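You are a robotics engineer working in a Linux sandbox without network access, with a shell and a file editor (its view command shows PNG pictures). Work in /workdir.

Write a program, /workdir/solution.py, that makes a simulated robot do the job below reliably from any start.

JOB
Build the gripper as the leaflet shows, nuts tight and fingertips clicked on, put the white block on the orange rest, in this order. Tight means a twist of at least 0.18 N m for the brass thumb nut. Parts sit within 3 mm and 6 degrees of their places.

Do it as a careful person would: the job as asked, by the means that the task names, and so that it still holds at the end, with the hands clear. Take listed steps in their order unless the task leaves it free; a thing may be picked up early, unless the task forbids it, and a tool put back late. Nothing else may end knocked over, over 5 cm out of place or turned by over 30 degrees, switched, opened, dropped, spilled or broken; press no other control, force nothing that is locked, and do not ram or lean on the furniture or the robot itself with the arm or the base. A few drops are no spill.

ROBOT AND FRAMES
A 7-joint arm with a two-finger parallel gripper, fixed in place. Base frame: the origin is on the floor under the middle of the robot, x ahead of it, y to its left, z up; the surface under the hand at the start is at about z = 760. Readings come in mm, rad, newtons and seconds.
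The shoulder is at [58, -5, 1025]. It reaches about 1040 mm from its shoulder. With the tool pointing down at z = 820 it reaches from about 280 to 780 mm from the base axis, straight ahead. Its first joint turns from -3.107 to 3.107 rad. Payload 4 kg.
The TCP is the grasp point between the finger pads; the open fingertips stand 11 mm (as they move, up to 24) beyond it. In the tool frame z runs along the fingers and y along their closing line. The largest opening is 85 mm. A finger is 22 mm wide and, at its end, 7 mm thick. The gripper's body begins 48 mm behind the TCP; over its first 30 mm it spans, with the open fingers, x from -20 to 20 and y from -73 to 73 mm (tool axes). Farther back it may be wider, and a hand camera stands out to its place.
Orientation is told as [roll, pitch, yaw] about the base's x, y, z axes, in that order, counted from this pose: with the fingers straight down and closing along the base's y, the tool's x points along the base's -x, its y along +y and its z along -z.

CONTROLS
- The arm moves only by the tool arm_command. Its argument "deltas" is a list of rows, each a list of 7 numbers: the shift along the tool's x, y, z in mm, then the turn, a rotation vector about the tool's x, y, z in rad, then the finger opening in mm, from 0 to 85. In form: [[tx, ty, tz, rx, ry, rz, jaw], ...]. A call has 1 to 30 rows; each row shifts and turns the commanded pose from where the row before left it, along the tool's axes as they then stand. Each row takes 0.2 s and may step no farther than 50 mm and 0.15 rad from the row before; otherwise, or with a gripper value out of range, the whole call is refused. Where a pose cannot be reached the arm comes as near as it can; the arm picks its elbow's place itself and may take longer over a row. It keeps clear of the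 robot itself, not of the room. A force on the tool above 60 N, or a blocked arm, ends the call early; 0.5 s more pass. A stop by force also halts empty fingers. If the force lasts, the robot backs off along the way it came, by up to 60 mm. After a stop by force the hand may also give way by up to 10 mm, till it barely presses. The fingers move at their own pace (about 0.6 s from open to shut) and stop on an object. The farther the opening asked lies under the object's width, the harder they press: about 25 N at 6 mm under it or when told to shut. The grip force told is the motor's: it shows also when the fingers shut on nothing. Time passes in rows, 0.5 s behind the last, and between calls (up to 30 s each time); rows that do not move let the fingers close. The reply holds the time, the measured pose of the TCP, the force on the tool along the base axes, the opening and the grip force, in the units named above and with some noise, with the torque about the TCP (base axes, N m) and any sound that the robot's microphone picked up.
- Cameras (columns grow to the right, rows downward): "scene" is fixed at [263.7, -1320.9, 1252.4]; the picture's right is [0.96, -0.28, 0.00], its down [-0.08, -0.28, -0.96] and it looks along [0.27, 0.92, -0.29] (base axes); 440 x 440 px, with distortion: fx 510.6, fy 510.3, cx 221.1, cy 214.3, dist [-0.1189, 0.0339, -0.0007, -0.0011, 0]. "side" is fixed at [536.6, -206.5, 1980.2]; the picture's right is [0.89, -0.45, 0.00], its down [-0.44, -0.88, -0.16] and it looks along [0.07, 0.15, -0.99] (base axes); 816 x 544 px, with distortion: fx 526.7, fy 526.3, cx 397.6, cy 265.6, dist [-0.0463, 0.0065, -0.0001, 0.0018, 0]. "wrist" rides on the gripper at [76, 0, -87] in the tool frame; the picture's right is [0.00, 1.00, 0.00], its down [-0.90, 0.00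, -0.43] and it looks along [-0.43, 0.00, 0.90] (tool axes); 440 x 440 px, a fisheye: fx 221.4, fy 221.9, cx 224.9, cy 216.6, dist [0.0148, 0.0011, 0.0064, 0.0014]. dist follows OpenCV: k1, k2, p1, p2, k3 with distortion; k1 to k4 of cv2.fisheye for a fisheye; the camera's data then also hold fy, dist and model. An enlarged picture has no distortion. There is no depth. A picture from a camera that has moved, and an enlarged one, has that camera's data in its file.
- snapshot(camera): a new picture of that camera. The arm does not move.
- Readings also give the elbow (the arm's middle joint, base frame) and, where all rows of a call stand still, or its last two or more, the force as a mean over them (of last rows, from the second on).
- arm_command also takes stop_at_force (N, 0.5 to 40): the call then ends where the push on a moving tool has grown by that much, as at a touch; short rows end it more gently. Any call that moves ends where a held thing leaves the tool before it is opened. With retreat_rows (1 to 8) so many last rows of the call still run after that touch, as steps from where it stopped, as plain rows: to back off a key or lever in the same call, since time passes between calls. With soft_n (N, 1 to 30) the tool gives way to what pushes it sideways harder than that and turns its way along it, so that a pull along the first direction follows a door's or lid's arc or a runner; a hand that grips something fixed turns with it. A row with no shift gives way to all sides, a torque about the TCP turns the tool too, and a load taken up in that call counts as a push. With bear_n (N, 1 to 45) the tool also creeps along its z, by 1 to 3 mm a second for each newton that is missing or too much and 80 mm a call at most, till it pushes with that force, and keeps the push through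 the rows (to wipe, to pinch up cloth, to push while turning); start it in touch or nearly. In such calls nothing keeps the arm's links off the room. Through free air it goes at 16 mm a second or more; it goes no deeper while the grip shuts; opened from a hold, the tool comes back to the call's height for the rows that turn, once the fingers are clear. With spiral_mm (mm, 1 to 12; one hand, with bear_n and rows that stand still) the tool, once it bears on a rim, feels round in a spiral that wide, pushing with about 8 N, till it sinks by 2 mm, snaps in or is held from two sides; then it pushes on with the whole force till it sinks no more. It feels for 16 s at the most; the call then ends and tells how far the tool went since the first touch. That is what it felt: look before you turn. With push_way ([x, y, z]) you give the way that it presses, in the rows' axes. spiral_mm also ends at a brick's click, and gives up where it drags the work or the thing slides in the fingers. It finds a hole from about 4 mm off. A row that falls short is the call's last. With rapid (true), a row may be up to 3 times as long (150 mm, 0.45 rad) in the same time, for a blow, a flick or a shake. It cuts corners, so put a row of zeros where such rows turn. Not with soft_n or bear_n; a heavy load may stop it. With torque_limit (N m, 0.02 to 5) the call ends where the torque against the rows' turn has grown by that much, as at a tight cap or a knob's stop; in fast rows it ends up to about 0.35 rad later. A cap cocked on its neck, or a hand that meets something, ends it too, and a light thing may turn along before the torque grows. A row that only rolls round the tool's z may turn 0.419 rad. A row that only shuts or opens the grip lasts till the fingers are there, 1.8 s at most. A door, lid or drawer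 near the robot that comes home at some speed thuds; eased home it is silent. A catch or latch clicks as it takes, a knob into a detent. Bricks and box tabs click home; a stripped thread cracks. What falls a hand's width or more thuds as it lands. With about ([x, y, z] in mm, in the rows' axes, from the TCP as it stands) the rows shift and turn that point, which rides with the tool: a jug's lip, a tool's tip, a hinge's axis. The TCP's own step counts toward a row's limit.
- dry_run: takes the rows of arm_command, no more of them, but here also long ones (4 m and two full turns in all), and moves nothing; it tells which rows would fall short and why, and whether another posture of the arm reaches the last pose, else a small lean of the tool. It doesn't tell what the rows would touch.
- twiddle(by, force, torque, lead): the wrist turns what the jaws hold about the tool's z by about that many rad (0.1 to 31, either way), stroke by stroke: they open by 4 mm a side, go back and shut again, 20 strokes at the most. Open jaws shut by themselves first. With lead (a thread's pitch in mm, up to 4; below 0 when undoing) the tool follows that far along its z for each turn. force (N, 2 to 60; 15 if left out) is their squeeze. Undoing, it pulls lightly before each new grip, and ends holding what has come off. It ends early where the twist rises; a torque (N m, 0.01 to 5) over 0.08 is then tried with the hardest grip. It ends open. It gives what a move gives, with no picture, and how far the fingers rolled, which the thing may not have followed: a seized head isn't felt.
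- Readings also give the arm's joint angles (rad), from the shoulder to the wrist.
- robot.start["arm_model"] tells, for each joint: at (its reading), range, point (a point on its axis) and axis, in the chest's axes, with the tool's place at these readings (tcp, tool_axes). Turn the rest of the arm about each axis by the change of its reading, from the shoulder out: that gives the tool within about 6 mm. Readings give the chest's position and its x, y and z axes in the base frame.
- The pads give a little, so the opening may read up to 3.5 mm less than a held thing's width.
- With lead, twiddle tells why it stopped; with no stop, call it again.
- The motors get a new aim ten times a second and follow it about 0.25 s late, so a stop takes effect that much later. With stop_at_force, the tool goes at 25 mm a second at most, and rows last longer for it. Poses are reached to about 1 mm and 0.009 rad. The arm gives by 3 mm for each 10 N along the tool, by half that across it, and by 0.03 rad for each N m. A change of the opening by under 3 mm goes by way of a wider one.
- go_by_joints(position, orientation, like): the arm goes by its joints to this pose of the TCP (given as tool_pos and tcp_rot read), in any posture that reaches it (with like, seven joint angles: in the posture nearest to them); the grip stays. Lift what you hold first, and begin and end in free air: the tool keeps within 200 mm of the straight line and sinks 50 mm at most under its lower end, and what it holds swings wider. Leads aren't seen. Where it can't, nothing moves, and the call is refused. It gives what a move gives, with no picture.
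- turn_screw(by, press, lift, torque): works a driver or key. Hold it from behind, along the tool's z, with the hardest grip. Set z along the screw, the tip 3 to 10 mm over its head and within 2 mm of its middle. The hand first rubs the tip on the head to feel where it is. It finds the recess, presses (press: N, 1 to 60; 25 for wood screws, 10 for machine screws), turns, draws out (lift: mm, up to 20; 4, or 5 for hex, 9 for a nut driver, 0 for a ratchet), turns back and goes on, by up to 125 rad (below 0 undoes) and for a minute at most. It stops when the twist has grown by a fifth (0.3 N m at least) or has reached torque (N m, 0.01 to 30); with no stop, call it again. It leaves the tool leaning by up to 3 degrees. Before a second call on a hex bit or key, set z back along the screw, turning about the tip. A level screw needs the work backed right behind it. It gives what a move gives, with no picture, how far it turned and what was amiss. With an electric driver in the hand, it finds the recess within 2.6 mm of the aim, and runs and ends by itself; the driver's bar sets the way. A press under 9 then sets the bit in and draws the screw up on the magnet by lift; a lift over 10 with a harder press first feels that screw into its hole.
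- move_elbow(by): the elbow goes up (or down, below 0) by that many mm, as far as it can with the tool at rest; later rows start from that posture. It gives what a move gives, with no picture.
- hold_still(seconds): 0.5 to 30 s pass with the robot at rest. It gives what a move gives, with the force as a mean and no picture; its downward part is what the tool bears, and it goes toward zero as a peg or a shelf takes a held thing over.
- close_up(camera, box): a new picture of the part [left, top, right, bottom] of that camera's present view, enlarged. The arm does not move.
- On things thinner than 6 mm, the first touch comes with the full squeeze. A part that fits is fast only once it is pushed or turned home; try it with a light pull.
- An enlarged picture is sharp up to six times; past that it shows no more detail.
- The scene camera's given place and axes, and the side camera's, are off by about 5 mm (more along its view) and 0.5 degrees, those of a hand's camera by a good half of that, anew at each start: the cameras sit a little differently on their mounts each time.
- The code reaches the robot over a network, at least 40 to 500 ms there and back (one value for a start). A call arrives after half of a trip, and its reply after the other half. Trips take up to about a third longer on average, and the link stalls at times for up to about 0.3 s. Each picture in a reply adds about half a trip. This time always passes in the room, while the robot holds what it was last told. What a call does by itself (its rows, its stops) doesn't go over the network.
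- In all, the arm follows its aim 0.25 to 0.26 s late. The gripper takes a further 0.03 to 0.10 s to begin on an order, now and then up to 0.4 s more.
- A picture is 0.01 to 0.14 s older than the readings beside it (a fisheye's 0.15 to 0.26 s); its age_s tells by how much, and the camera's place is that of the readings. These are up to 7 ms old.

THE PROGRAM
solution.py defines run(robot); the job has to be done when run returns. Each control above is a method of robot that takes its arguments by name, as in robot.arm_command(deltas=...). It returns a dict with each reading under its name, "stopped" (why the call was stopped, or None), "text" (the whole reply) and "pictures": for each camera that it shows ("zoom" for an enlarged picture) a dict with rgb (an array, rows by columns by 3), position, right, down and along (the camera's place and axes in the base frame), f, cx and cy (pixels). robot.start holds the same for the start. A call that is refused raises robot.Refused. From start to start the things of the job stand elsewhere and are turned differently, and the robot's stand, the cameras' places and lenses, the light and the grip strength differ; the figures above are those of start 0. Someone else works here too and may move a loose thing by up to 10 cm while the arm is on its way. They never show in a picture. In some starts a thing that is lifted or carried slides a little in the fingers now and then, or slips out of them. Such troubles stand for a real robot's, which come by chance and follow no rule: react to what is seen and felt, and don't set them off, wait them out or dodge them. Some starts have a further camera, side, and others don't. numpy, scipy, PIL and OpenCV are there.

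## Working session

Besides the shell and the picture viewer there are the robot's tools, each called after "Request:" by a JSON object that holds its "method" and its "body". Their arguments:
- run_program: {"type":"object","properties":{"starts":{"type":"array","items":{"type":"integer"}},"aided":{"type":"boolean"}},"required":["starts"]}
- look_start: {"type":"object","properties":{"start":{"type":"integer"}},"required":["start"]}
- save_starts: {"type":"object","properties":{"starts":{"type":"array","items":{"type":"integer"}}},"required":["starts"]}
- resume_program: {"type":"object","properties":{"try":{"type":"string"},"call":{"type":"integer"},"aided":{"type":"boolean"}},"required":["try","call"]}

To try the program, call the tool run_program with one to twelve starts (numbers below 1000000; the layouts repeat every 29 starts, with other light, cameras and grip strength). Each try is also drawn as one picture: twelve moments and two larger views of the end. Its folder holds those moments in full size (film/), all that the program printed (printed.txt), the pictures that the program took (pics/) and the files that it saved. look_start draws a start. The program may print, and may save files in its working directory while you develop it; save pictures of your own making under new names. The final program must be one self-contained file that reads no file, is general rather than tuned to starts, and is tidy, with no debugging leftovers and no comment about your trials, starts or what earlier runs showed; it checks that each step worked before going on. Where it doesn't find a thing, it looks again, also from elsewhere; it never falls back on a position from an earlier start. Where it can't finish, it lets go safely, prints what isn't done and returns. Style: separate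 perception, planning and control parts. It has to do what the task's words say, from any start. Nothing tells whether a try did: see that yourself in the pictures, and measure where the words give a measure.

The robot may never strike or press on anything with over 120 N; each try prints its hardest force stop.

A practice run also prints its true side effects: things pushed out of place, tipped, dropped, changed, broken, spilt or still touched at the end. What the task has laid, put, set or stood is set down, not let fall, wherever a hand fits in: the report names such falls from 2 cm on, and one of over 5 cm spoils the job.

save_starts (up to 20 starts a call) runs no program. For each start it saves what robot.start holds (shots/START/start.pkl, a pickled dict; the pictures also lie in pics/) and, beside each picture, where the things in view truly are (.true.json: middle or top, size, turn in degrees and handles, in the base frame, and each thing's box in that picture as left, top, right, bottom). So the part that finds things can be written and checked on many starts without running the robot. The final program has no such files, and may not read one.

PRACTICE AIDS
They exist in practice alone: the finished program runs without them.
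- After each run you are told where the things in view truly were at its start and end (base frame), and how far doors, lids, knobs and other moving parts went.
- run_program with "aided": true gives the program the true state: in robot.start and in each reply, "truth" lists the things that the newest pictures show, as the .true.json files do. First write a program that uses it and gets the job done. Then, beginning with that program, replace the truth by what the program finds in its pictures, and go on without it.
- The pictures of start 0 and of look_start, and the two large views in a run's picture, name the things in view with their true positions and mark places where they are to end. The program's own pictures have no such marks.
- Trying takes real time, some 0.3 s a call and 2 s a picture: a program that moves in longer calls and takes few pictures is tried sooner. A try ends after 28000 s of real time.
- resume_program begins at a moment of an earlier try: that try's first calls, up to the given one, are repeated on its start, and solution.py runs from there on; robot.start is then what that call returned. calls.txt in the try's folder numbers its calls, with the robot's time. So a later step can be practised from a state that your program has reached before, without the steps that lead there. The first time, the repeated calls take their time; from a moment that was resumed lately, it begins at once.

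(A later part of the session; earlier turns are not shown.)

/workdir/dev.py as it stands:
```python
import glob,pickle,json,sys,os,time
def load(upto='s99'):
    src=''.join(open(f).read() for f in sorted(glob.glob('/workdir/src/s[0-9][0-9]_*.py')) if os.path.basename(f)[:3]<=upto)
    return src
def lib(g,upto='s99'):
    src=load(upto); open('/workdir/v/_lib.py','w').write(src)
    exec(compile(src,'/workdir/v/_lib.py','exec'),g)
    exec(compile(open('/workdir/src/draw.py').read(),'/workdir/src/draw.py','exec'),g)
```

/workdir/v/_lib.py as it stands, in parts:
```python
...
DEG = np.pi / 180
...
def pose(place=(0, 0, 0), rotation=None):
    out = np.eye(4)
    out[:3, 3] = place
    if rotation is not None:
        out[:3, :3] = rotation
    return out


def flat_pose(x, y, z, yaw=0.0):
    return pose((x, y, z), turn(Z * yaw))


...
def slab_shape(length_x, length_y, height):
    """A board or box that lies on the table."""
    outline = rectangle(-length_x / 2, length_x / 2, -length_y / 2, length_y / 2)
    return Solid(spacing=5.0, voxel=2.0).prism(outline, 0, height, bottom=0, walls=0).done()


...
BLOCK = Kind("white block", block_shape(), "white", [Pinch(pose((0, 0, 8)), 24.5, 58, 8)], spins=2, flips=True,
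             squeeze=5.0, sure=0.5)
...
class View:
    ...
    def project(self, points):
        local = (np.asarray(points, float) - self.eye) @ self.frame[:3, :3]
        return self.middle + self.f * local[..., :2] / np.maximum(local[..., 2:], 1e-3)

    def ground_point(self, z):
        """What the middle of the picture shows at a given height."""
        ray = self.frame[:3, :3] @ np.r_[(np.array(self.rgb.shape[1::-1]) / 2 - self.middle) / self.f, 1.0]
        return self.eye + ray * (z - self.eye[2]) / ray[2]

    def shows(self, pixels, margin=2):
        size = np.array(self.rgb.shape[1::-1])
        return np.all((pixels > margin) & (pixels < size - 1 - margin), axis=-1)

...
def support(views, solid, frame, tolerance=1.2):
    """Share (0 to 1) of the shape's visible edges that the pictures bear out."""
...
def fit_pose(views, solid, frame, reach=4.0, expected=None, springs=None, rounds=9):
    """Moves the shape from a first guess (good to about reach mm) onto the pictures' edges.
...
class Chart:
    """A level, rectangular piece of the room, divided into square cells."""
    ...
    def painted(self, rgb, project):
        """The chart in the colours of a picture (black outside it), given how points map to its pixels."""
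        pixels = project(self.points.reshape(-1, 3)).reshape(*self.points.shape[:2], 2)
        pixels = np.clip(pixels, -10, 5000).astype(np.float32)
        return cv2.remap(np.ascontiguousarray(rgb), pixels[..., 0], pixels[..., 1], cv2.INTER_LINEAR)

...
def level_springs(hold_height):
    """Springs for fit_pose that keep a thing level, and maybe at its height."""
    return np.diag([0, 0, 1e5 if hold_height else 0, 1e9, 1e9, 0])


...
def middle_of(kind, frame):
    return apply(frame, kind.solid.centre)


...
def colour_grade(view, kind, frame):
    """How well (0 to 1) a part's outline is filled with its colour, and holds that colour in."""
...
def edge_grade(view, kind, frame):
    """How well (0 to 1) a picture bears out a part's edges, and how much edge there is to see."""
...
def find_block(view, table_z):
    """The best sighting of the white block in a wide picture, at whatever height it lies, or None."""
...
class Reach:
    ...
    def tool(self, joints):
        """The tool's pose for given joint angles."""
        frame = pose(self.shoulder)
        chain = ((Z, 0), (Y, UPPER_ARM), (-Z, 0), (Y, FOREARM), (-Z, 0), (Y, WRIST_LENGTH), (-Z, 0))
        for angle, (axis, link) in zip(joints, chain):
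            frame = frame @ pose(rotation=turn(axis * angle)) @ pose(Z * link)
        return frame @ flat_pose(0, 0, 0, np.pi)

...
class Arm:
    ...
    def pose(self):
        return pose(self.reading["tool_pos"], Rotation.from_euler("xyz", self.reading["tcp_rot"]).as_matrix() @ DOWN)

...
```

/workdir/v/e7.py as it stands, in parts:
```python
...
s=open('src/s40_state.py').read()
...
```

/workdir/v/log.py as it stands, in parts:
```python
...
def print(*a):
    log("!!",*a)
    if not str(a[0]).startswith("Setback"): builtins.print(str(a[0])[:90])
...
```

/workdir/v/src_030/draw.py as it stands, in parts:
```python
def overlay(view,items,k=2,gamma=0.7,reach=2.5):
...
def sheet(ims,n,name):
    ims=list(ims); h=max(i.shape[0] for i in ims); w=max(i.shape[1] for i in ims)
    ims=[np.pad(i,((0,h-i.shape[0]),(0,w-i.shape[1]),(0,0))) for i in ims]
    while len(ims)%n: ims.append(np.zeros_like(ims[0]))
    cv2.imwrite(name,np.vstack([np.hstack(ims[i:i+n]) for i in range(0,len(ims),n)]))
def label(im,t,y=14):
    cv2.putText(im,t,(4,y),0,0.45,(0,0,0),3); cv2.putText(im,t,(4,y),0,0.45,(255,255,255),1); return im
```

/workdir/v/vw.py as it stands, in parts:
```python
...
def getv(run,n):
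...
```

```bash
cd /workdir; show(){ echo "== $1"; sed -n "$2,$3p" runs/$1/log.txt | cut -c1-260; }; show 030_start40 124 136; show 030_start41 52 64; show 030_start41 193 205; show 030_start44 150 240; show 030_start45 128 143; show 030_start45 197 209; show 030_start46 53 66
```

```text
== 030_start40
STEP 8 spacer call 433 clock 912 real 2002 cpu 291
  id v100 spacer g0.76 [ 641. -153.  770.] t0 err[ 0.3  0.2 -0.1] tilt0 1s
  to_seat 0.0(g0.0 s0.0 e0.0) w16 o27/23 lean 0/0 0s
  confirm v102 d[ 0.3 -0.1 -0. ] r[-0.  -0.  -0.1] err[ 0.   0.4 -0.1] tilt0
  took w16.2 g25
   #447 arm_com {} z878.5 F [ 0.1  2.   0.2] Tz -0.02 w0.2 g20 stopped in row 12: the held thing left the tool; the commanded pose is now the measured one 
!! Setback in fitting the spacer: the arm did not get where it was sent.
  inspect v104 g0.10 d[-0.7 -0.2 -0. ] r[-0. -0.  6.] err[-73.7   0.3   0.1] tilt180
  onjig v106 spacer g0.56 [637. -68. 779.] t0 err[ 0.   0.8  0. ] tilt0; spacer g0.41 [ 498.  125.  769.] t63 err[-103.9  -37.5  -40.7] tilt180; spacer g0.34 [590. -16. 831.] t93 err[-46.6  53.3  51.7] tilt0
  id v109 spacer g0.85 [637. -68. 779.] t180 err[-0.2  0.8  0.5] tilt0 1s
  id v111 spacer g0.29 [ 497.  123.  769.] t67 err[-105.3  -39.3  -41.4] tilt180 1s
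  id v113 spacer g0.31 [591. -14. 830.] t98 err[-45.8  54.6  50.7] tilt0 1s
  to_seat 0.0(g0.0 s0.0 e0.0) w16 o27/23 lean 0/0 1s
== 030_start41
  id v52 spacer g0.05 [ 220.  385.  761.] t90 err[-218.   683.7  -18.6] tilt0 1s
  to_seat None
  to_mat 1.9(g1.8 s0.1 e0.0) w6 o17/13 lean 0/0 1s
  confirm v54 d[-0.2  0.4 -0. ] r[ 0.  0.  0.] err[-0.6  0.4  0.7] tilt0
  took w6.0 g42
   #220 arm_com {} z838.2 F [ 0.9 -0.1 -0.2] Tz 0.01 w0.0 g35 stopped in row 21: the held thing left the tool; the commanded pose is now the measured one 
!! Setback in fitting the link: the arm did not get where it was sent.
  id v56 link g0.73 [ 400.  539.  781.] t0 err[-0.2 -0.5  0.7] tilt0 3s
  to_seat 1.1(g0.8 s0.0 e0.3) w13 o24/20 lean 0/0 1s
  confirm v58 d[-0.1 -0.1 -0. ] r[ 0. -0.  0.] err[-0.2 -0.6  0.7] tilt0
  took w12.9 g45
  hand v59 g0.77 d [ 0.   0.1  0.1] r [-0.1 -1.4  0.1] err[-1.6  0.6 -0.9] tilt1 aim d[-0.8  0.7  0.4] r[ 0.  -0.2  0.2]
  steer [-0.1  0.1  1. ]
== 030_start41
   #662 arm_com {'stop_at_force': 2.5} z796.4 F [-0.2 -0.2  0.4] Tz 0.03 w24.8 g45 stopped in row 12: FORCE 
  id v156 thumb nut g0.71 [ 409.  406.  779.] t0 err[-0.7 -0.5  1.5] tilt0 1s
  to_seat 0.0(g0.0 s0.0 e0.0) w26 o36/32 lean 0/0 0s
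  confirm v158 d[ 0.   0.1 -0. ] r[-0.   0.   0.1] err[-0.7 -0.6  1.5] tilt0
  took w25.6 g44
   #680 arm_com {} z848.7 F [ 1.2  0.9  4.6] Tz -0.02 w9.1 g0 stopped in row 11: the held thing left the tool; the commanded pose is now the measured one 
!! Setback in fitting the thumb nut: the arm did not get where it was sent.
  id v160 thumb nut g0.68 [ 413.  350.  778.] t0 err[-0.5 -0.6  0.7] tilt0 1s
  to_seat 0.0(g0.0 s0.0 e0.0) w26 o36/32 lean 0/0 0s
  confirm v162 d[ 0.5  0.2  0. ] r[ 0.   0.  -0.3] err[-0.8 -1.   0.7] tilt0
  took w25.9 g45
  hand v163 g0.71 d [ 0.1  0.1  0.1] r [-0.1  0.  -0. ] err[-0.1 -1.3  0.3] tilt1 aim d[ 0.  -0.9  0.2] r[ 0.2 -0.1  0.3]
  steer [-0.   0.4 -0.3]
== 030_start44
  slide [ 0.8  0.5  0.6] F [ 0.1 -0.3 -0.1]
  hand v116 g0.54 d [-0.1 -0.   0. ] r [ 0.1 -0.2  0. ] err[ 0.2 -0.9  0.9] tilt1 aim d[ 0.   0.4  0. ] r[ 0.1 -0.2 -0.1]
  inspect v117 g0.67 d[-0.5  0.4  0. ] r[-0.  -0.   1.3] err[ 0.3 -0.6  0.3] tilt0
STEP 9 cover call 536 clock 984 real 1986 cpu 145
  id v119 cover g0.85 [ 328. -245.  774.] t0 err[ 0.1  0.   0.1] tilt0 2s
  to_seat 0.5(g0.5 s0.0 e0.0) w52 o63/59 lean 0/0 1s
  confirm v121 d[ 0.  -0.4  0. ] r[ 0. -0. -0.] err[ 0.3 -0.3  0.2] tilt0
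  took w51.4 g28
  DROP [ 85.4  30.5  90.4]
!! Setback in fitting the cover: forced.
  inspect v123 g0.16 d[-0.7 -1.4 -0. ] r[-0.  -0.   0.3] err[-60.5 178.9  51.3] tilt0
  onjig v125 cover g0.59 [475.  -6. 772.] t1 err[ 1.2 -0.1 -1.3] tilt0
  id v128 cover g0.82 [474.  -6. 774.] t0 err[ 0.2 -0.   0.5] tilt0 3s
  to_seat 0.6(g0.2 s0.0 e0.4) w52 o63/59 lean 0/0 5s
  sidestep [ 9.7 -7.1  0. ]
  confirm v130 d[-0.1 -0.2 -0.1] r[ 0.  0.  0.] err[ 0.4  0.1  0.5] tilt0
   #585 arm_com {'stop_at_force': 4} z792.1 F [-1.5  0.5  0. ] Tz 0.07 w52.1 g28 stopped in row 5: FORCE; 
   #587 arm_com {'stop_at_force': 3} z792.1 F [-2.4 -0.4  0.8] Tz 0.07 w52.1 g28 stopped in row 2: FORCE; 
!! Setback in fitting the cover: it caught on the jig.
  inspect v132 g0.18 d[-0.1 -1.4 -0. ] r[-0.  -0.   0.5] err[-62.5 180.3  51.3] tilt0
  onjig v134 cover g0.62 [477.  -8. 772.] t1 err[ 1.  -0.2 -1.1] tilt0
  id v137 cover g0.86 [476.  -8. 773.] t0 err[ 0.3  0.1  0.4] tilt0 2s
  to_seat 0.5(g0.3 s0.1 e0.2) w52 o63/59 lean 0/0 4s
  sidestep [ 7.3 -5.3  0. ]
  confirm v139 d[-0.1  0.1 -0. ] r[-0.  0.  0.] err[ 0.5 -0.   0.3] tilt0
   #622 arm_com {'stop_at_force': 4} z791.8 F [-0.2  0.1  0.7] Tz 0.03 w52.2 g28 stopped in row 4: FORCE; 
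   #624 arm_com {'stop_at_force': 3} z791.7 F [-0.2 -0.6  0.1] Tz 0.06 w52.2 g28 stopped in row 2: FORCE; 
!! Setback in fitting the cover: it caught on the jig.
  inspect v141 g0.18 d[-0.4 -1.3 -0. ] r[-0.  -0.   0.4] err[-62.4 180.7  51.3] tilt0
  onjig v143 cover g0.61 [477.  -9. 772.] t1 err[ 1.2 -0.6 -1.2] tilt0
  id v146 cover g0.86 [476.  -8. 774.] t0 err[ 0.4 -0.2  0.6] tilt0 2s
  to_seat 0.6(g0.2 s0.0 e0.4) w52 o63/59 lean 0/0 4s
  sidestep [ 7.3 -5.3  0. ]
  confirm v148 d[-0. -0. -0.] r[ 0.  0. -0.] err[ 0.5 -0.2  0.6] tilt0
   #658 arm_com {'stop_at_force': 4} z792.1 F [-0.6  0.1 -0.1] Tz 0.01 w51.6 g28 stopped in row 4: FORCE; 
   #660 arm_com {'stop_at_force': 3} z791.9 F [-0.6  0.8 -0.3] Tz 0.03 w51.6 g28 stopped in row 2: FORCE; 
!! Setback in fitting the cover: it caught on the jig.
  inspect v150 g0.18 d[-0.3 -1.4 -0. ] r[-0.  -0.   0.4] err[-62.5 180.5  51.3] tilt0
  onjig v152 cover g0.62 [477.  -9. 772.] t1 err[ 1.2 -0.9 -1.5] tilt0
  id v155 cover g0.85 [476.  -8. 773.] t180 err[ 0.4 -0.4  0.5] tilt0 2s
  to_seat 0.6(g0.2 s0.0 e0.4) w52 o63/59 lean 0/0 4s
  sidestep None
  confirm v157 d[-0.   0.2 -0. ] r[-0.  0. -0.] err[ 0.4 -0.3  0.5] tilt0
  took w51.7 g28
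   #697 arm_com {} z870.0 F [-0.3  0.8  1.3] Tz 0.01 w36.0 g0 stopped in row 7: the held thing left the tool; the commanded pose is now the measured one 
!! Setback in fitting the cover: the arm did not get where it was sent.
  inspect v159 g0.16 d[-0.6 -2.4 -0. ] r[ 0.   0.  -0.1] err[-85.5 126.8  47.3] tilt7
  onjig v161 
  id v164 cover g0.86 [ 498.   46.  778.] t174 err[ 0.4 -0.1  0.6] tilt7 2s
  to_seat None
  to_mat 2.5(g2.3 s0.1 e0.2) w21 o32/28 lean 6/0 16s
  sidestep None
  confirm v166 d[ 0.   0.5 -0.1] r[-0. -0.  0.] err[-0.   0.1  0.6] tilt7
  took w20.7 g27
  hand v167 g0.85 d [ 0.3 -0.1  0.3] r [ 0.3 -0.  -0.1] err[-0.2 -0.9  0.2] tilt0 aim d[-0.1  0.1 -0.3] r[-0.2  0.2 -0.2]
   #737 arm_com {'stop_at_force': 2.5} z796.5 F [ 0.6  1.  -0.8] Tz 0.02 w20.7 g28 stopped in row 13: FORCE 
  id v168 cover g0.86 [ 386. -251.  774.] t180 err[-0.8  0.3  0.1] tilt0 2s
  id v170 fingertip g0.74 [ 481. -252.  774.] t37 err[-0.2  0.2  1. ] tilt34 2s
  to_seat 0.5(g0.5 s0.0 e0.0) w52 o63/59 lean 0/0 0s
  confirm v172 d[ 0.  0. -0.] r[-0. -0. -0.] err[-0.7  0.3  0.2] tilt0
  took w51.7 g28
  hand v173 g0.85 d [-0.1 -0.1 -0.2] r [ 0.  -0.3 -0.2] err[ 0.3  0.1  0.2] tilt0 aim d[ 0.4 -0.3 -0.8] r[-0.2 -0.2 -0.2]
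  steer [ 0.2 -0.3  0.4]
  slide [-0.3  0.   0.4] F [ 1.6  0.1  2. ]
  hand v174 g0.86 d [ 0. -0. -0.] r [-0.  0.  0.] err[-0.4 -0.1  0.8] tilt0 aim d[ 0.5  0.3 -2.6] r[-0.  -0.3  0.2]
  inspect v175 g0.77 d[ 0.4 -0.2  0. ] r[-0.  0. -0.] err[-0.3 -0.2  0.3] tilt0
STEP 10 thumb nut call 777 clock 1476 real 2996 cpu 353
  id v177 thumb nut g0.73 [ 415.  305.  778.] t0 err[-0.1 -0.4  0.8] tilt0 1s
  to_seat 0.0(g0.0 s0.0 e0.0) w26 o36/32 lean 0/0 0s
  confirm v179 d[ 0.7  0.1  0. ] r[-0.   0.   0.2] err[ 0.6 -0.4  0.8] tilt0
  took w26.0 g28
  hand v180 g0.77 d [ 0.  -0.1  0.1] r [ 0.  0. -0.] err[-0.7 -1.  -0.4] tilt1 aim d[ 0.  -0.5  0. ] r[-0.  -0.   0.2]
  steer [ 0.4  0.8  0.2]
   #799 arm_com {'stop_at_force': 5} z863.9 F [ 0.9 -0.9  0.6] Tz 0.02 w26.0 g28 stopped in row 12: FORCE 
  slide [-0.3  0.   0. ] F [ 0.1 -0.2  0.1]
  hand v181 g0.76 d [-0.  -0.   0.1] r [-0.   0.1  0. ] err[-0.8 -0.3 -0.1] tilt0 aim d[-0.8  0.1  0.3] r[-0.  -0.   0.2]
  inspect v182 g0.75 d[-0.2 -0.1 -0. ] r[ 0.   0.  -4.9] err[-0.2  0.2  0.3] tilt0
  inspect v184 g0.76 d[-0.1 -0.2  6. ] r[ 0.5  0.5 -5. ] err[-0.3  0.  -0.2] tilt0
STEP 11 thumb nut call 815 clock 1538 real 3079 cpu 358
  id v186 thumb nut g0.76 [ 263.  462.  770.] t23 err[-0.  -0.2  1.1] tilt22 1s
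  to_seat 0.3(g0.0 s0.2 e0.0) w26 o36/32 lean 23/0 0s
  confirm v188 d[ 0.2  0.4  0.1] r[ 0.3  0.1 -0.8] err[-0.4 -0.4  1.1] tilt22
  took w25.7 g28
   #830 arm_com {} z884.8 F [ 0.5  0.4  0.4] Tz -0.03 w9.2 g0 stopped in row 24: the held thing left the tool; the commanded pose is now the measured one 
!! Setback in fitting the thumb nut: the arm did not get where it was sent.
   #832 arm_com {} z884.7 F [-0.1  0.  -0.1] Tz 0.01 w9.2 g0 stopped in row 1: the held thing left the tool; the commanded pose is now the measured one 
!! Setback in fitting the thumb nut: the arm did not get where it was sent.
  inspect v190 g0.16 d[ 0.8  0.   0. ] r[ 0.   0.  -2.7] err[-74.1  -0.9  -6.2] tilt0
  onjig v192 
  id v195 thumb nut g0.62 [ 373.  252.  773.] t90 err[-0.1  0.1  0. ] tilt90 1s
  to_seat None
== 030_start45
  confirm v130 d[ 0.1  0.4 -0. ] r[-0.  -0.  -0.3] err[-0.5 -0.8 -0.1] tilt0
  took w15.6 g36
  DROP [ 213.4    5.6   70.8]
!! Setback in fitting the spacer: forced.
  id v132 spacer g0.78 [465. -76. 780.] t0 err[-0.8 -0.4 -0.1] tilt0 1s
  to_seat 0.0(g0.0 s0.0 e0.0) w16 o27/23 lean 0/0 0s
  confirm v134 d[ 0.2  0.1  0. ] r[-0.  -0.   0.1] err[-0.9 -0.5 -0.1] tilt0
!! Setback in fitting the spacer: it slipped out of the fingers.
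   #528 arm_com {} z845.9 F [ 0.4  0.2  0.9] Tz 0.00 w0.0 g29 stopped in row 3: the held thing left the tool; the commanded pose is now the measured one 
!! Setback in fitting the spacer: the arm did not get where it was sent.
  id v136 spacer g0.72 [464. -77. 780.] t0 err[-1.1 -0.5 -0.1] tilt0 1s
  to_seat 0.0(g0.0 s0.0 e0.0) w16 o27/23 lean 0/0 0s
  confirm v138 d[ 0.   0.3 -0. ] r[-0.  -0.  -0.1] err[-0.8 -0.7 -0.1] tilt0
  took w15.9 g36
  hand v139 g0.54 d [-0.8 -0.1 -0.6] r [-0.1 -0.1 -0. ] err[ 0.3 -0.6 -0.8] tilt2 aim d[ 0.7 -0.4 -0.6] r[ 0.1  0.1 -0.1]
  steer [ 0.7 -0.5  0.1]
== 030_start45
   #718 arm_com {'stop_at_force': 2.5} z795.2 F [ 0.2 -0.3 -0.5] Tz -0.02 w30.0 g36 stopped in row 11: FORCE 
  id v178 fingertip g0.56 [ 470. -236.  778.] t0 err[-0.7 -0.2  0.5] tilt0 2s
  to_seat 0.0(g0.0 s0.0 e0.0) w22 o33/29 lean 0/0 0s
  confirm v180 d[ 0.1 -0.1 -0. ] r[-0. -0. -0.] err[-0.6 -0.1  0.5] tilt0
  took w21.9 g36
   #736 arm_com {} z833.1 F [ 0.7  1.2 -0.3] Tz 0.02 w6.5 g0 stopped in row 10: the held thing left the tool; the commanded pose is now the measured one 
!! Setback in fitting the fingertip: the arm did not get where it was sent.
  inspect v182 g0.72 d[ 0.4  0.1 -0. ] r[-0. -0.  0.] err[-0.5 -0.2 -0.5] tilt0
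  id v184 fingertip g0.76 [ 301. -228.  768.] t0 err[-0.4 -0.4 -0.5] tilt0 2s
  to_seat 0.2(g0.1 s0.2 e0.0) w22 o29/29 lean 0/0 0s
  confirm v186 d[ 0.1 -0.1 -0. ] r[ 0.  -0.   0.5] err[-0.5 -0.6 -0.5] tilt0
  took w22.1 g36
  hand v187 g0.75 d [-0.5 -0.1 -0.2] r [-0.1  0.  -0.2] err[-1.  -0.3 -0.1] tilt0 aim d[ 0.1 -0.4 -0.1] r[ 0.1 -0.1  0.1]
== 030_start46
  slide [ 0.6 -0.1  0.4] F [-0.8 -2.9  3.1]
  hand v54 g0.71 d [-0.  -0.  -0.1] r [ 0.1 -0.   0. ] err[-1.  -0.3 -0.2] tilt0 aim d[ 0.3 -0.2 -1.3] r[-0.2  0.1  0.2]
  inspect v55 g0.68 d[-0.5 -0.  -0. ] r[-0.   0.  -0.2] err[-0.7 -0.2 -0.5] tilt0
STEP 3 link call 228 clock 481 real 951 cpu 101
  to_seat 1.1(g0.8 s0.0 e0.3) w13 o24/20 lean 0/0 3s
  confirm v57 d[-0.4 -0.1  0. ] r[-0.   0.   0.1] err[-0.7 -0.2  0.5] tilt0
!! Setback in fitting the link: it slipped out of the fingers.
   #236 arm_com {} z821.5 F [ 0.   1.1 -0.2] Tz 0.02 w0.0 g33 stopped in row 2: the held thing left the tool; the commanded pose is now the measured one 
!! Setback in fitting the link: the arm did not get where it was sent.
  id v59 link g0.76 [ 504.  529.  770.] t0 err[-0.9  0.1  0.5] tilt0 3s
  to_seat 1.1(g0.8 s0.0 e0.3) w13 o24/20 lean 0/0 1s
  confirm v61 d[ 0.3  0.2 -0. ] r[-0.   0.  -0.1] err[-0.5  0.1  0.5] tilt0
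  took w12.6 g41
  hand v62 g0.58 d [-0.4  0.  -0.3] r [ 0.  -0.1  0.1] err[-0.3  0.7  0.5] tilt0 aim d[ 0.8 -0.1  0.3] r[-0.  -0.1 -0.1]
```

```bash
cd /workdir; sed -n 95,235p src/s15_shapes.py; cat src/s20_view.py
```

```text
def block_shape():
    return Solid(spacing=2.5).prism(rectangle(-59, 59, -12.4, 12.4), 0, 16).done()


def slab_shape(length_x, length_y, height):
    """A board or box that lies on the table."""
    outline = rectangle(-length_x / 2, length_x / 2, -length_y / 2, length_y / 2)
    return Solid(spacing=5.0, voxel=2.0).prism(outline, 0, height, bottom=0, walls=0).done()


# Two opposite faces by which a part can be held. The frame lies midway between them, with y along
# the closing line; the faces reach half_x and half_z from there.
Pinch = namedtuple("Pinch", "frame width half_x half_z cost", defaults=[0.0])
LENGTHWISE, FLATWISE = turn(Z * np.pi / 2), turn(X * np.pi / 2)


class Kind:
    """A sort of part: its shape and colour, how it can be held, and the turns that leave it the same.

    A sighting of it is believed from the grade `sure` on; plain shapes, which other things resemble, need more.
    """

    def __init__(self, name, solid, colour, pinches, spins=1, flips=False, topples=False, rights_itself=0.0,
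                 squeeze=16.0, sure=0.43):
        self.name, self.solid, self.colour, self.sure = name, solid, colour, sure
        self.pinches, self.squeeze = pinches, squeeze
        self.is_round, self.flips, self.topples, self.rights_itself = spins > 2, flips, topples, rights_itself
        self.twins = np.array([turn(Z * 2 * np.pi * spin / spins) @ turn(X * np.pi * flip)
                               for flip in range(1 + flips) for spin in range(spins)])

    def is_usual(self, up):
        """Whether it is common for the part to lie with this direction of its own pointing up."""
        return up[2] > 0.55 or (self.topples and up[2] > -0.35)

    def twin_frames(self, frame):
        centre = self.solid.centre
        if self.is_round and abs(frame[2, 2]) < 0.999:
            frame = pose(frame[:3, 3], axes_along(frame[:3, 2], Z))
        return np.array([frame @ pose(centre - twin @ centre, twin) for twin in self.twins])


BY_THE_PIN = [Pinch(flat_pose(ARM_LENGTH, 0, 13.5, yaw * DEG), 6, 2.5, 4.5, 1.3) for yaw in range(0, 180, 30)]


def gear_arm(name, teeth):
    pinches = [Pinch(pose((35, 0, 4)), 13, 20, 4), Pinch(pose((30, 0, 4), FLATWISE), 8, 20, 6.5, 0.5)]
    return Kind(name, gear_arm_shape(teeth), "grey", pinches + BY_THE_PIN, rights_itself=40 * DEG)


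def finger(name, side):
    bends = np.array([(0, 0, 3.9), (31.6, -8.9 * side, 3.9), (65.7, -24.35 * side, 3.9), (97.7, -24.35 * side, 3.9)])
    pinches = [Pinch(flat_pose(*(start + end) / 2, heading(end - start)), 15, length(end - start) / 2, 3.9, cost)
               for start, end, cost in zip(bends, bends[1:], (0.0, 0.3, 1.0))]
    tab = (87.85, -24.35 * side, 11.5)
    pinches += [Pinch(pose(tab), 5.6, 7, 3.5, 1.4), Pinch(pose(tab, LENGTHWISE), 14.1, 2.8, 3.5, 1.5)]
    return Kind(name, finger_shape(side), "grey", pinches, rights_itself=40 * DEG)


JIG, MAT, PATCH = jig_shape(), slab_shape(270, 210, 10), slab_shape(24, 46, 3)
SERVO = Kind("servo", servo_shape(), "dark",
             [Pinch(pose((-10, 0, 18)), 19.6, 19.8, 18), Pinch(pose((-10, 0, 13), LENGTHWISE), 39.6, 9.8, 13, 0.2),
              Pinch(pose((-10, 0, 27.2), LENGTHWISE), 53.9, 9, 1.3, 0.6),
              Pinch(pose((-10, 0, 32.5), LENGTHWISE), 39.6, 9.8, 3.5, 0.4)], topples=True, sure=0.35)
DRIVEN_ARM = gear_arm("gear arm with seven teeth", range(170, 291, 20))
IDLE_ARM = gear_arm("gear arm with six teeth", range(80, 181, 20))
LINK = Kind("link", link_shape(), "grey",
            [Pinch(pose((27.5, 0, 4)), 13, 27.5, 4), Pinch(pose((27.5, 0, 4), LENGTHWISE), 68, 2.5, 4, 0.8)]
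            + BY_THE_PIN, topples=True, rights_itself=38 * DEG, sure=0.45)
LEFT_FINGER, RIGHT_FINGER = finger("left finger", 1), finger("right finger", -1)
SPACER = Kind("spacer", spacer_shape(), "white", [Pinch(pose((0, 0, 10)), 16, 2.5, 9.8)],
              spins=24, flips=True, topples=True, rights_itself=12 * DEG, sure=0.58)
COVER = Kind("cover", cover_shape(), "red",
             [Pinch(pose((-17, 0, 4)), 52, 20, 3.9)]
             + [Pinch(pose((-48, side * 34, 4), LENGTHWISE), 21, 6, 3.9, 1.3) for side in (1, -1)],
             flips=True, sure=0.5)
NUT = Kind("thumb nut", nut_shape(), "brass", [Pinch(pose((0, 0, 9.5)), 25.5, 3.5, 5.5)],
           spins=24, topples=True, rights_itself=12 * DEG, sure=0.5)
FINGERTIP = Kind("fingertip", fingertip_shape(), "blue",
                 [Pinch(pose((0, 0, 8.5)), 21.7, 15, 8.4), Pinch(pose((0, 0, 8.5), LENGTHWISE), 30, 10.8, 8.4, 0.1)],
                 spins=2, topples=True, rights_itself=25 * DEG, sure=0.48)
BLOCK = Kind("white block", block_shape(), "white", [Pinch(pose((0, 0, 8)), 24.5, 58, 8)], spins=2, flips=True,
             squeeze=5.0, sure=0.5)

# The job in its order: each part with its place in the jig's frame, and how far it slides down between guides.
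Step = namedtuple("Step", "kind seat travel")
STEPS = [Step(SERVO, flat_pose(*GEAR_AXIS, 14), 26),
         Step(DRIVEN_ARM, flat_pose(*GEAR_AXIS, ARM_Z, ARM_ANGLE), 8),
         Step(IDLE_ARM, flat_pose(GEAR_AXIS[0], -GEAR_AXIS[1], ARM_Z, -ARM_ANGLE), 13),
         *(Step(LINK, flat_pose(LINK_AXIS[0], side * LINK_AXIS[1], ARM_Z, side * ARM_ANGLE), 13) for side in (1, -1)),
         Step(LEFT_FINGER, flat_pose(*KNUCKLE, FINGER_Z), 13),
         Step(RIGHT_FINGER, flat_pose(KNUCKLE[0], -KNUCKLE[1], FINGER_Z), 13),
         *(Step(SPACER, flat_pose(STUD[0], side * STUD[1], PLATE_Z), 45) for side in (1, -1)),
         Step(COVER, flat_pose(GEAR_AXIS[0], 0, FINGER_Z), 25),
         *(Step(NUT, flat_pose(STUD[0], side * STUD[1], DECK_Z), 17) for side in (1, -1)),
         *(Step(FINGERTIP, flat_pose(TAB[0], side * TAB[1], DECK_Z), 9) for side in (1, -1)),
         Step(BLOCK, pose(REST_MIDDLE), 17)]
KINDS = list(dict.fromkeys(step.kind for step in STEPS))


# The robot's own hand

WRIST_LENGTH, UPPER_ARM, FOREARM = 309.5, 421.0, 314.0
CAMERA_IN_TOOL = pose((76.2, 0, -85.5), axes_along((-0.43, 0, 0.903), Y))
DOWN = np.diag([-1.0, 1.0, -1.0])
PAD_WIDTH, PAD_LENGTH, WIDEST = 22.0, 37.5, 85.0


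def tip_reach(opening):
    """How far the fingertips stand beyond the TCP."""
    return np.sqrt(57.15 ** 2 - (opening / 2 - 5.5) ** 2) - 32.95


def hand_boxes(opening, closed_to=None):
    """The hand as boxes (low corner, high corner) in the tool frame; the first two are the pads.

    With closed_to, the pads' boxes reach as far down as the pads come on their way to that width.
    """
    half, tip = opening / 2, tip_reach(opening)
    lowest = tip if closed_to is None else max(tip, tip_reach(closed_to))
    one_side = [((-11, half, tip - PAD_LENGTH), (11, half + 7, lowest)),
                ((-11, half + 7, tip - PAD_LENGTH), (11, half + 13, tip - 6)),
                ((-14, half, tip - 55), (14, half + 30, tip - PAD_LENGTH)),
                ((-20, min(half, 12), -95), (20, max(63, half + 32), tip - 55))]
    boxes = []
    for (x0, y0, z0), (x1, y1, z1) in one_side:
        boxes += [((x0, y0, z0), (x1, y1, z1)), ((x0, -y1, z0), (x1, -y0, z1))]
    boxes += [((-20, -40, -97), (20, 40, -48)), ((-40, -40, -WRIST_LENGTH - 45), (40, 40, -97)),
              ((40, -15, -122), (98, 15, -80)), ((35, -49, -166), (78, 49, -126)), ((-55, -18, -124), (-30, 18, -79))]
    return np.array(boxes, float)


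@lru_cache(maxsize=None)
def hand_shape(opening):
    """What of the hand can stand in the hand camera's way (opening in whole mm)."""
    hand = Solid(spacing=50.0, voxel=1.0)
    for low, high in hand_boxes(opening)[:9] + [[-1.5], [1.5]]:
        hand.prism(rectangle(low[0], high[0], low[1], high[1]), max(low[2], -70), high[2], walls=0)
    return hand.done()


# ======================================================================================
# Perception: pictures and the fit of a shape to their edges
# ======================================================================================

def camera_pose(picture):
    axes = np.column_stack([picture["right"], picture["down"], picture["along"]])
    return pose(picture["position"], Rotation.from_matrix(axes).as_matrix())


class View:
    """An enlarged (pinhole) picture with its camera's pose, and what stood in its way."""

    def __init__(self, picture, mount=None, blockers=()):
        self.rgb = np.ascontiguousarray(picture["rgb"])
        self.f, self.middle = picture["f"], np.array([picture["cx"], picture["cy"]], float)
        self.told = camera_pose(picture)
        self.frame = self.told if mount is None else self.told @ mount
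        self.blockers = list(blockers)
        self._slopes = None

    def coarsen(self, point, size):
        """Shrinks the picture if its pixels at a point are finer than a size."""
        scale = self.pixel_size(point) / size
        if scale < 1:
            self.rgb = cv2.resize(self.rgb, None, fx=scale, fy=scale, interpolation=cv2.INTER_AREA)
            self.f, self.middle = self.f * scale, (self.middle + 0.5) * scale - 0.5

    @property
    def eye(self):
        return self.frame[:3, 3]

    def project(self, points):
        local = (np.asarray(points, float) - self.eye) @ self.frame[:3, :3]
        return self.middle + self.f * local[..., :2] / np.maximum(local[..., 2:], 1e-3)

    def ground_point(self, z):
        """What the middle of the picture shows at a given height."""
        ray = self.frame[:3, :3] @ np.r_[(np.array(self.rgb.shape[1::-1]) / 2 - self.middle) / self.f, 1.0]
        return self.eye + ray * (z - self.eye[2]) / ray[2]

    def shows(self, pixels, margin=2):
        size = np.array(self.rgb.shape[1::-1])
        return np.all((pixels > margin) & (pixels < size - 1 - margin), axis=-1)

    def blocked(self, points):
        hidden = np.zeros(len(points), bool)
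        for solid, frame in self.blockers:
            back = inverse(frame)
            hidden |= solid.hides(apply(back, points), apply(back, self.eye))
        return hidden

    def pixel_size(self, point):
        return float((point - self.eye) @ self.frame[:3, 2]) / self.f

    def slopes(self):
        """Colour gradients along columns and rows, and the local brightness."""
        if self._slopes is None:
            smooth = cv2.GaussianBlur(self.rgb.astype(np.float32), (0, 0), 0.9)
            self._slopes = (cv2.Sobel(smooth, -1, 1, 0, scale=0.125), cv2.Sobel(smooth, -1, 0, 1, scale=0.125),
                            cv2.blur(smooth.mean(2), (7, 7)))
        return self._slopes


def sample(image, pixels):
    pixels = pixels.astype(np.float32)
    return cv2.remap(image, pixels[..., 0], pixels[..., 1], cv2.INTER_LINEAR, borderMode=cv2.BORDER_REPLICATE)


Matches = namedtuple("Matches", "index points pixels normals offsets strength weights")


def match_edges(view, solid, frame, reach, limit=450):
    """For the shape's visible edge points, the likeliest picture edge within reach (pixels)."""
    index, outline = solid.edges_seen_from(apply(inverse(frame), view.eye))
    every = len(index) // limit + 1
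    index, outline = index[::every], outline[::every]
    points = apply(frame, solid.points[index])
    pixels = view.project(points)
    keep = view.shows(pixels, 3)
    keep[keep] = ~view.blocked(points[keep])
    if keep.sum() < 5:
        return None
    index, outline, points, pixels = index[keep], outline[keep], points[keep], pixels[keep]
    tangents = unit(view.project(points + 0.1 * solid.tangents[index] @ frame[:3, :3].T) - pixels)
    normals = np.c_[-tangents[:, 1], tangents[:, 0]]
    steps = np.arange(-np.ceil(reach) - 1, np.ceil(reach) + 1.1)
    line = pixels[:, None] + steps[:, None] * normals[:, None]
    by_column, by_row, brightness = view.slopes()
    along_line = [line + shift * tangents[:, None] for shift in (-1.5, 0, 1.5)]
    slope_u = sum(sample(by_column, spot) for spot in along_line) / 3
    slope_v = sum(sample(by_row, spot) for spot in along_line) / 3
    n_u, n_v = normals[:, 0, None, None], normals[:, 1, None, None]
    across = np.sqrt(np.mean((slope_u * n_u + slope_v * n_v) ** 2, axis=2))
    lengthwise = np.sqrt(np.mean((slope_v * n_u - slope_u * n_v) ** 2, axis=2))
    left, mid, right = across[:, :-2], across[:, 1:-1], across[:, 2:]
    contrast = ((across - 1.2 * lengthwise - 0.25) / (sample(brightness, line) + 40))[:, 1:-1]
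    strength = np.where((mid > left) & (mid >= right), np.maximum(contrast, 0), 0)
    strength = strength / (strength + 0.015)
    offsets = steps[1:-1] + 0.5 * (left - right) / np.minimum(left - 2 * mid + right, -1e-6) * (strength > 0)
    best = np.argmax(strength ** 2 * np.exp(-1.5 * (offsets / reach) ** 2), axis=1)
    rows = np.arange(len(index))
    weights = solid.weights[index] * np.where(outline, 1.0, 0.7)
    return Matches(index, points, pixels, normals, offsets[rows, best], strength[rows, best], weights)


def pixel_pull(view, matches):
    """How each match's offset changes as its point moves in the base frame (pixels per mm)."""
    local = (matches.points - view.eye) @ view.frame[:3, :3]
    depth = local[:, 2:]
    inward = -np.sum(matches.normals * local[:, :2], axis=1, keepdims=True) / depth
    return (view.f / depth * np.c_[matches.normals, inward]) @ view.frame[:3, :3].T


def robust_step(jacobian, offsets, weights, scale, stiffness, strain):
    """Least-squares step that plays down outliers, with springs toward the expected values."""
    step = np.zeros(jacobian.shape[1])
    for narrowing in (1.5, 1.0, 0.7):
        rest = (offsets - jacobian @ step) / (scale * narrowing)
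        weighted = jacobian.T * (weights / (1 + rest ** 2) ** 2)
        step = np.linalg.solve(weighted @ jacobian + stiffness + 1e-3 * np.eye(len(step)),
                               weighted @ offsets - stiffness @ strain)
    return step


def support(views, solid, frame, tolerance=1.2):
    """Share (0 to 1) of the shape's visible edges that the pictures bear out."""
    found = total = 0.0
    for view in views:
        matches = match_edges(view, solid, frame, 2 * tolerance)
        if matches is not None:
            found += np.sum(matches.weights * matches.strength * np.exp(-0.5 * (matches.offsets / tolerance) ** 2))
            total += matches.weights.sum()
    return found / total if total > 12 else 0.0


def fit_pose(views, solid, frame, reach=4.0, expected=None, springs=None, rounds=9):
    """Moves the shape from a first guess (good to about reach mm) onto the pictures' edges.

    springs is a 6 x 6 stiffness (shift of the shape's centre, then turn, in base axes) that
    draws the result toward the expected pose.
    """
    expected = frame if expected is None else expected
    springs = np.zeros((6, 6)) if springs is None else springs
    damping = np.diag([0.3] * 3 + [0.3 * solid.radius ** 2] * 3)
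    for progress in np.minimum(np.linspace(0, 1.25, rounds), 1):
        centre = apply(frame, solid.centre)
        rows, offsets, weights, scales = [], [], [], []
        for view in views:
            pixels = max(2.0, reach / view.pixel_size(centre)) ** (1 - progress) * 2.0 ** progress
            matches = match_edges(view, solid, frame, pixels)
            if matches is not None:
                pull = pixel_pull(view, matches)
                rows.append(np.c_[pull, np.cross(matches.points - centre, pull)])
                offsets.append(matches.offsets)
                weights.append(matches.weights * matches.strength ** 2)
                scales.append(np.full(len(pull), 0.6 * pixels))
        if not rows:
            break
        strain = np.r_[centre - apply(expected, solid.centre), turn_vector(frame[:3, :3] @ expected[:3, :3].T)]
        strain = np.linalg.solve(springs + damping, springs @ strain)
        step = robust_step(np.vstack(rows), np.concatenate(offsets), np.concatenate(weights),
                           np.concatenate(scales), springs + damping, strain)
        frame = shifted(turned_about(frame, step[3:], centre), step[:3])
    return frame
```

```bash
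cd /workdir; cat > v/n3.py <<'E'
from vw import *
run='030_start39'
for n in range(7,22):
    v=getv(run,n); t0=time.time(); s=find_block(v,v.B.ground.table_z)
    print(n, v.tool[:3,3], s and (round(s.grade,2), middle_of(BLOCK,s.frame), np.round(edge_grade(v,BLOCK,s.frame)[0],2), round(colour_grade(v,BLOCK,s.frame),2)))
E
./py v/n3.py; K=0.7 N=4 ./py v/vw.py 030_start39 7r 10r 11r 15r 16r 17r 18r 19r
```

```text
7 [ 319.8  203.4 1050.3] None
8 [ 338.9  522.8 1050.1] None
9 [ 540.8  475.1 1038.4] None
10 [ 559.2  189.1 1050. ] (np.float64(0.82), array([694.6, 177.5, 881.9]), np.float64(0.87), np.float64(0.95))
11 [ 539.9 -130.8 1050.1] None
12 [ 501.7 -433.5 1045.1] None
13 [ 281.2 -435.5 1049.5] None
14 [ 300.8 -116.  1050.1] (np.float64(0.69), array([455.7, -55.7, 912. ]), np.float64(0.69), np.float64(1.0))
15 [ 640.4  110.8 1071.9] None
16 [ 379.8  -95.4 1102.1] (np.float64(0.63), array([476.9, -48.7, 997.6]), np.float64(0.63), np.float64(1.0))
17 [ 483.5    0.8 1117.7] None
18 [ 683.2  154.3 1044.4] (np.float64(0.72), array([694.7, 178. , 879.5]), np.float64(0.75), np.float64(0.95))
19 [ 640.2  111.3 1069.8] None
20 [ 660.   382.8 1027.5] None
21 [ 667.4  -95.7 1043.8] None
```

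View /workdir/v/a.png

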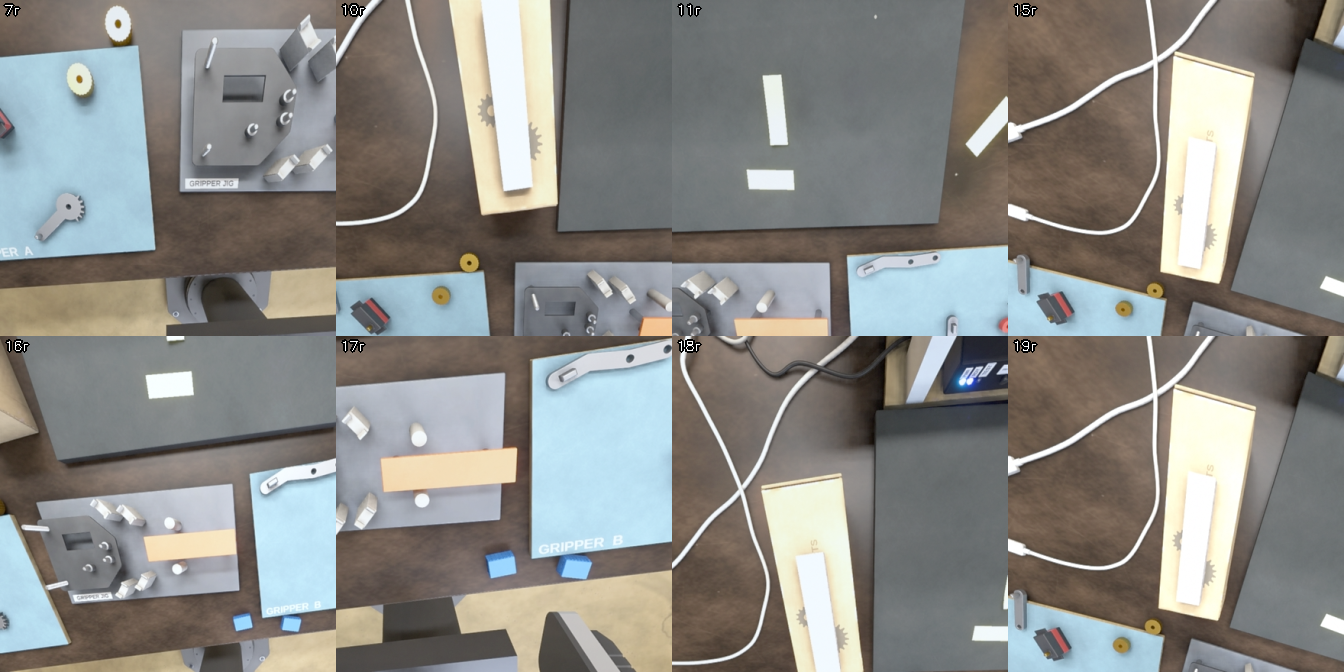

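```bash
cd /workdir; cat > v/n4.py <<'E'
from vw import *
ims=[]
runs=sorted(glob.glob('/workdir/runs/030_*'))+sorted(glob.glob('/workdir/runs/029_*'))
for run in runs[int(sys.argv[1]):int(sys.argv[2])]:
    r=os.path.basename(run); S=pickle.load(open(run+'/state0.pkl','rb')); jig=S['jig']
    ch=Chart(jig@pose((0,100,10)),640,340,2.0); im=np.zeros(ch.points.shape,np.uint8); best=np.full(ch.points.shape[:2],1e9)
    for n in range(7,15):
        v=getv(r,n); p=ch.painted(v.rgb,v.project); ok=v.shows(v.project(ch.points),2); d=np.linalg.norm(ch.points-v.ground_point(770),axis=2)
        m=ok&(d<best); im[m]=p[m]; best[m]=d[m]
    ims.append(label(np.ascontiguousarray(im[::-1]),r))
sheet(ims,3,'v/a.png')
E
./py v/n4.py 0 12
```

```text
(no output)
```

View /workdir/v/a.png

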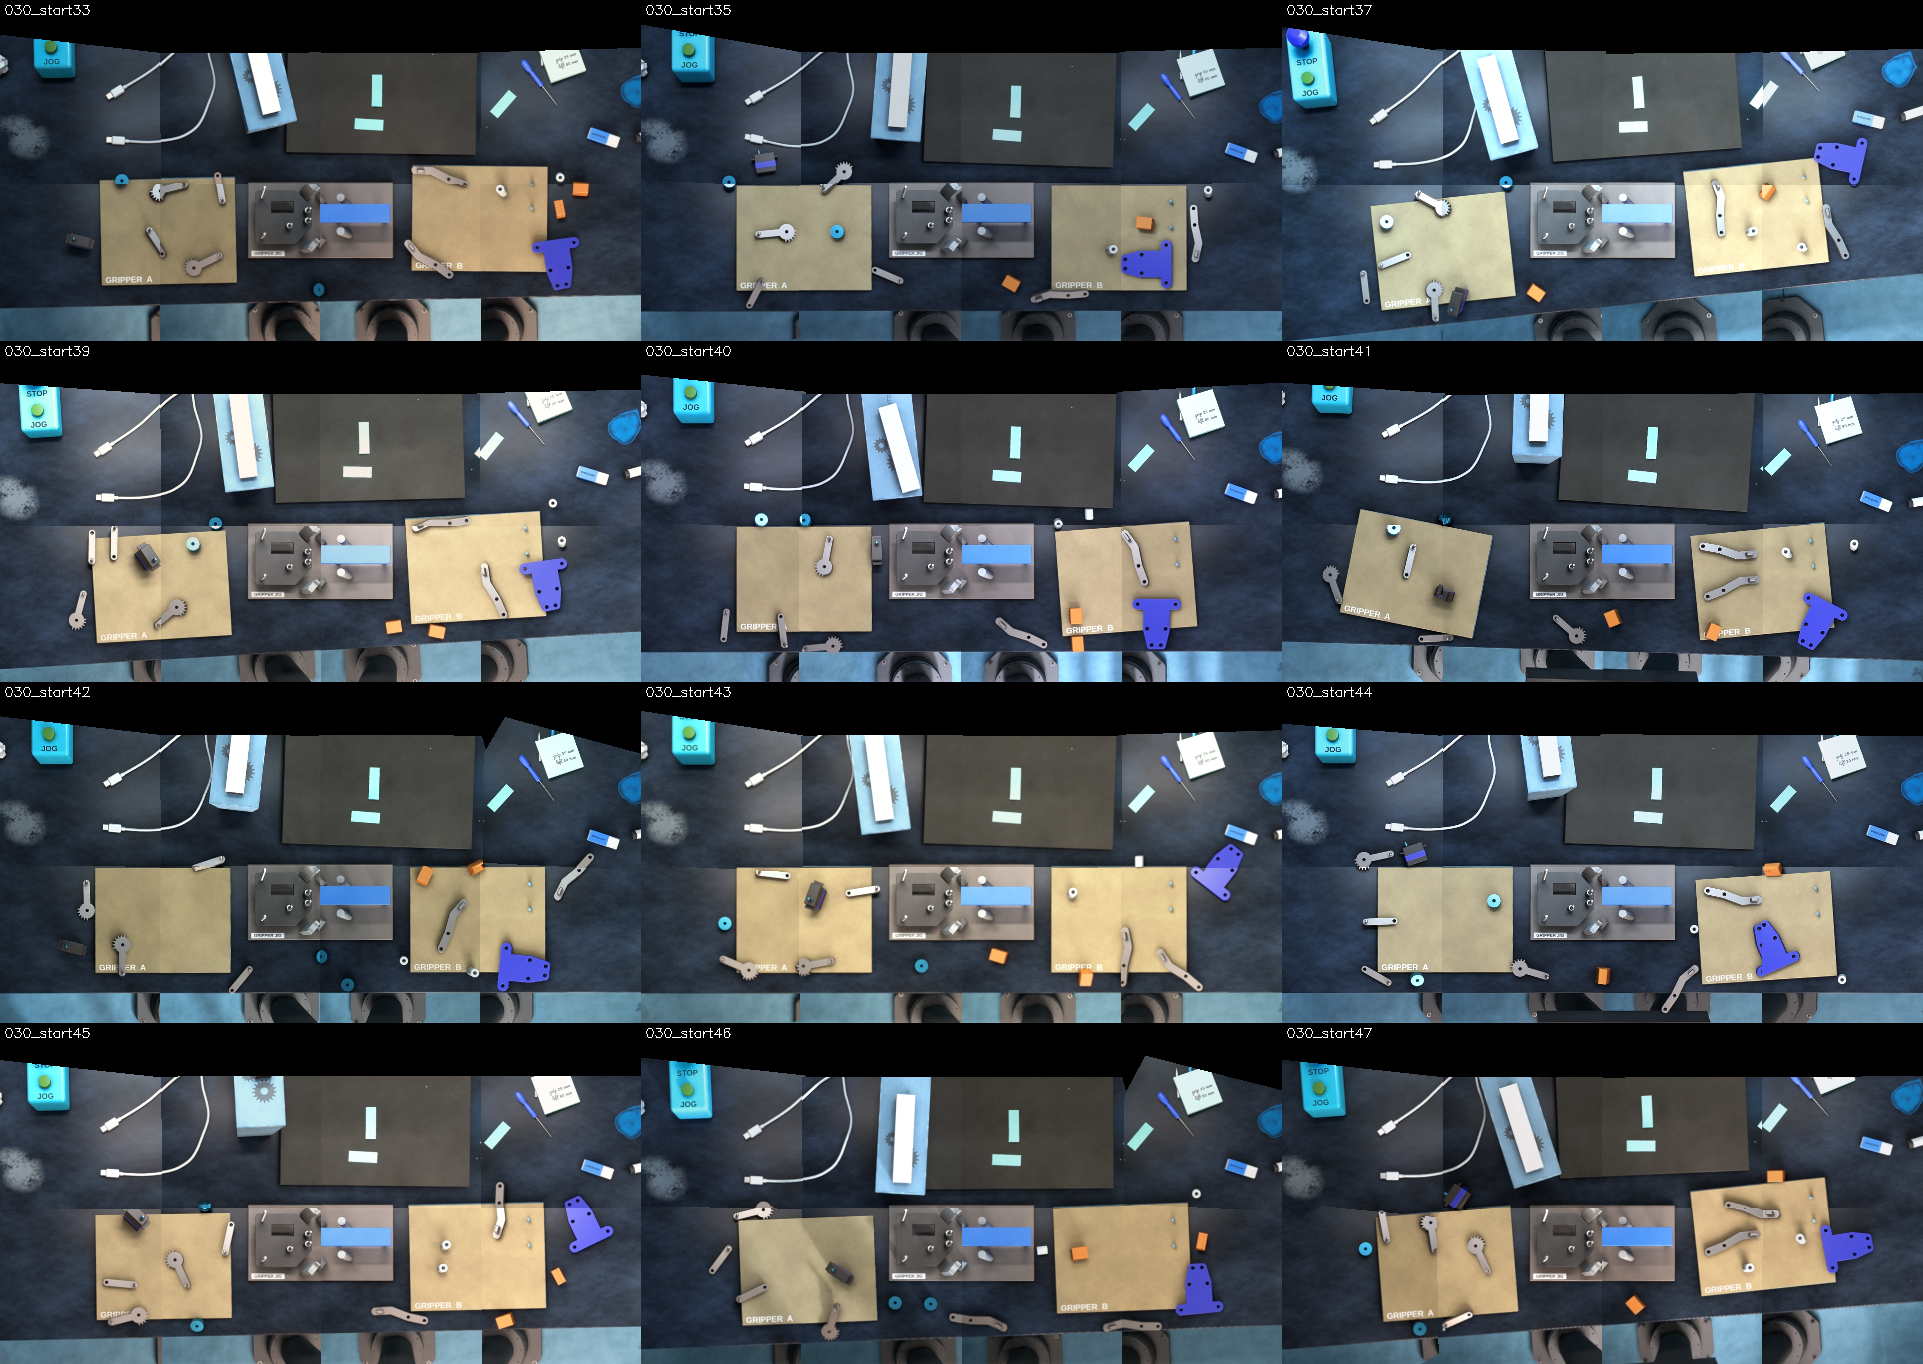

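```bash
cd /workdir; cat > v/n5.py <<'E'
from vw import *
r='030_start39'; vs=[getv(r,n) for n in (10,11,12,15,16,18,19,20,21)]; jig=vs[0].B.jig
def best(views,size,guess,free=False):
    s=slab_shape(*size); f=guess
    for reach in (14,6,3): f=fit_pose(views,s,f,reach,springs=level_springs(not free))
    return support(views,s,f,1.5),f,s
g=jig@flat_pose(100,125+140,0,2*DEG)
for h in (14,16,18,20,22,24):
    o=[]
    for L,W in ((360,270),(366,280),(372,290),(360,290),(360,300),(366,260)):
        s,f,_=best(vs,(L,W,h),jig@flat_pose(100,122+W/2,0,2*DEG)); o.append('%.2f'%s)
    print(h,o)
s,f,sol=best(vs,(360,290,20),jig@flat_pose(100,122+145,0,2*DEG))
sheet([overlay(v,[(sol,f)],k=1) for v in vs],3,'v/a.png')
E
./py v/n5.py
```

```text
14 ['0.42', '0.53', '0.58', '0.47', '0.43', '0.52']
16 ['0.47', '0.59', '0.64', '0.52', '0.47', '0.58']
18 ['0.47', '0.60', '0.64', '0.51', '0.47', '0.59']
20 ['0.43', '0.55', '0.58', '0.46', '0.43', '0.53']
22 ['0.38', '0.47', '0.51', '0.41', '0.39', '0.45']
24 ['0.35', '0.44', '0.49', '0.37', '0.35', '0.41']
```

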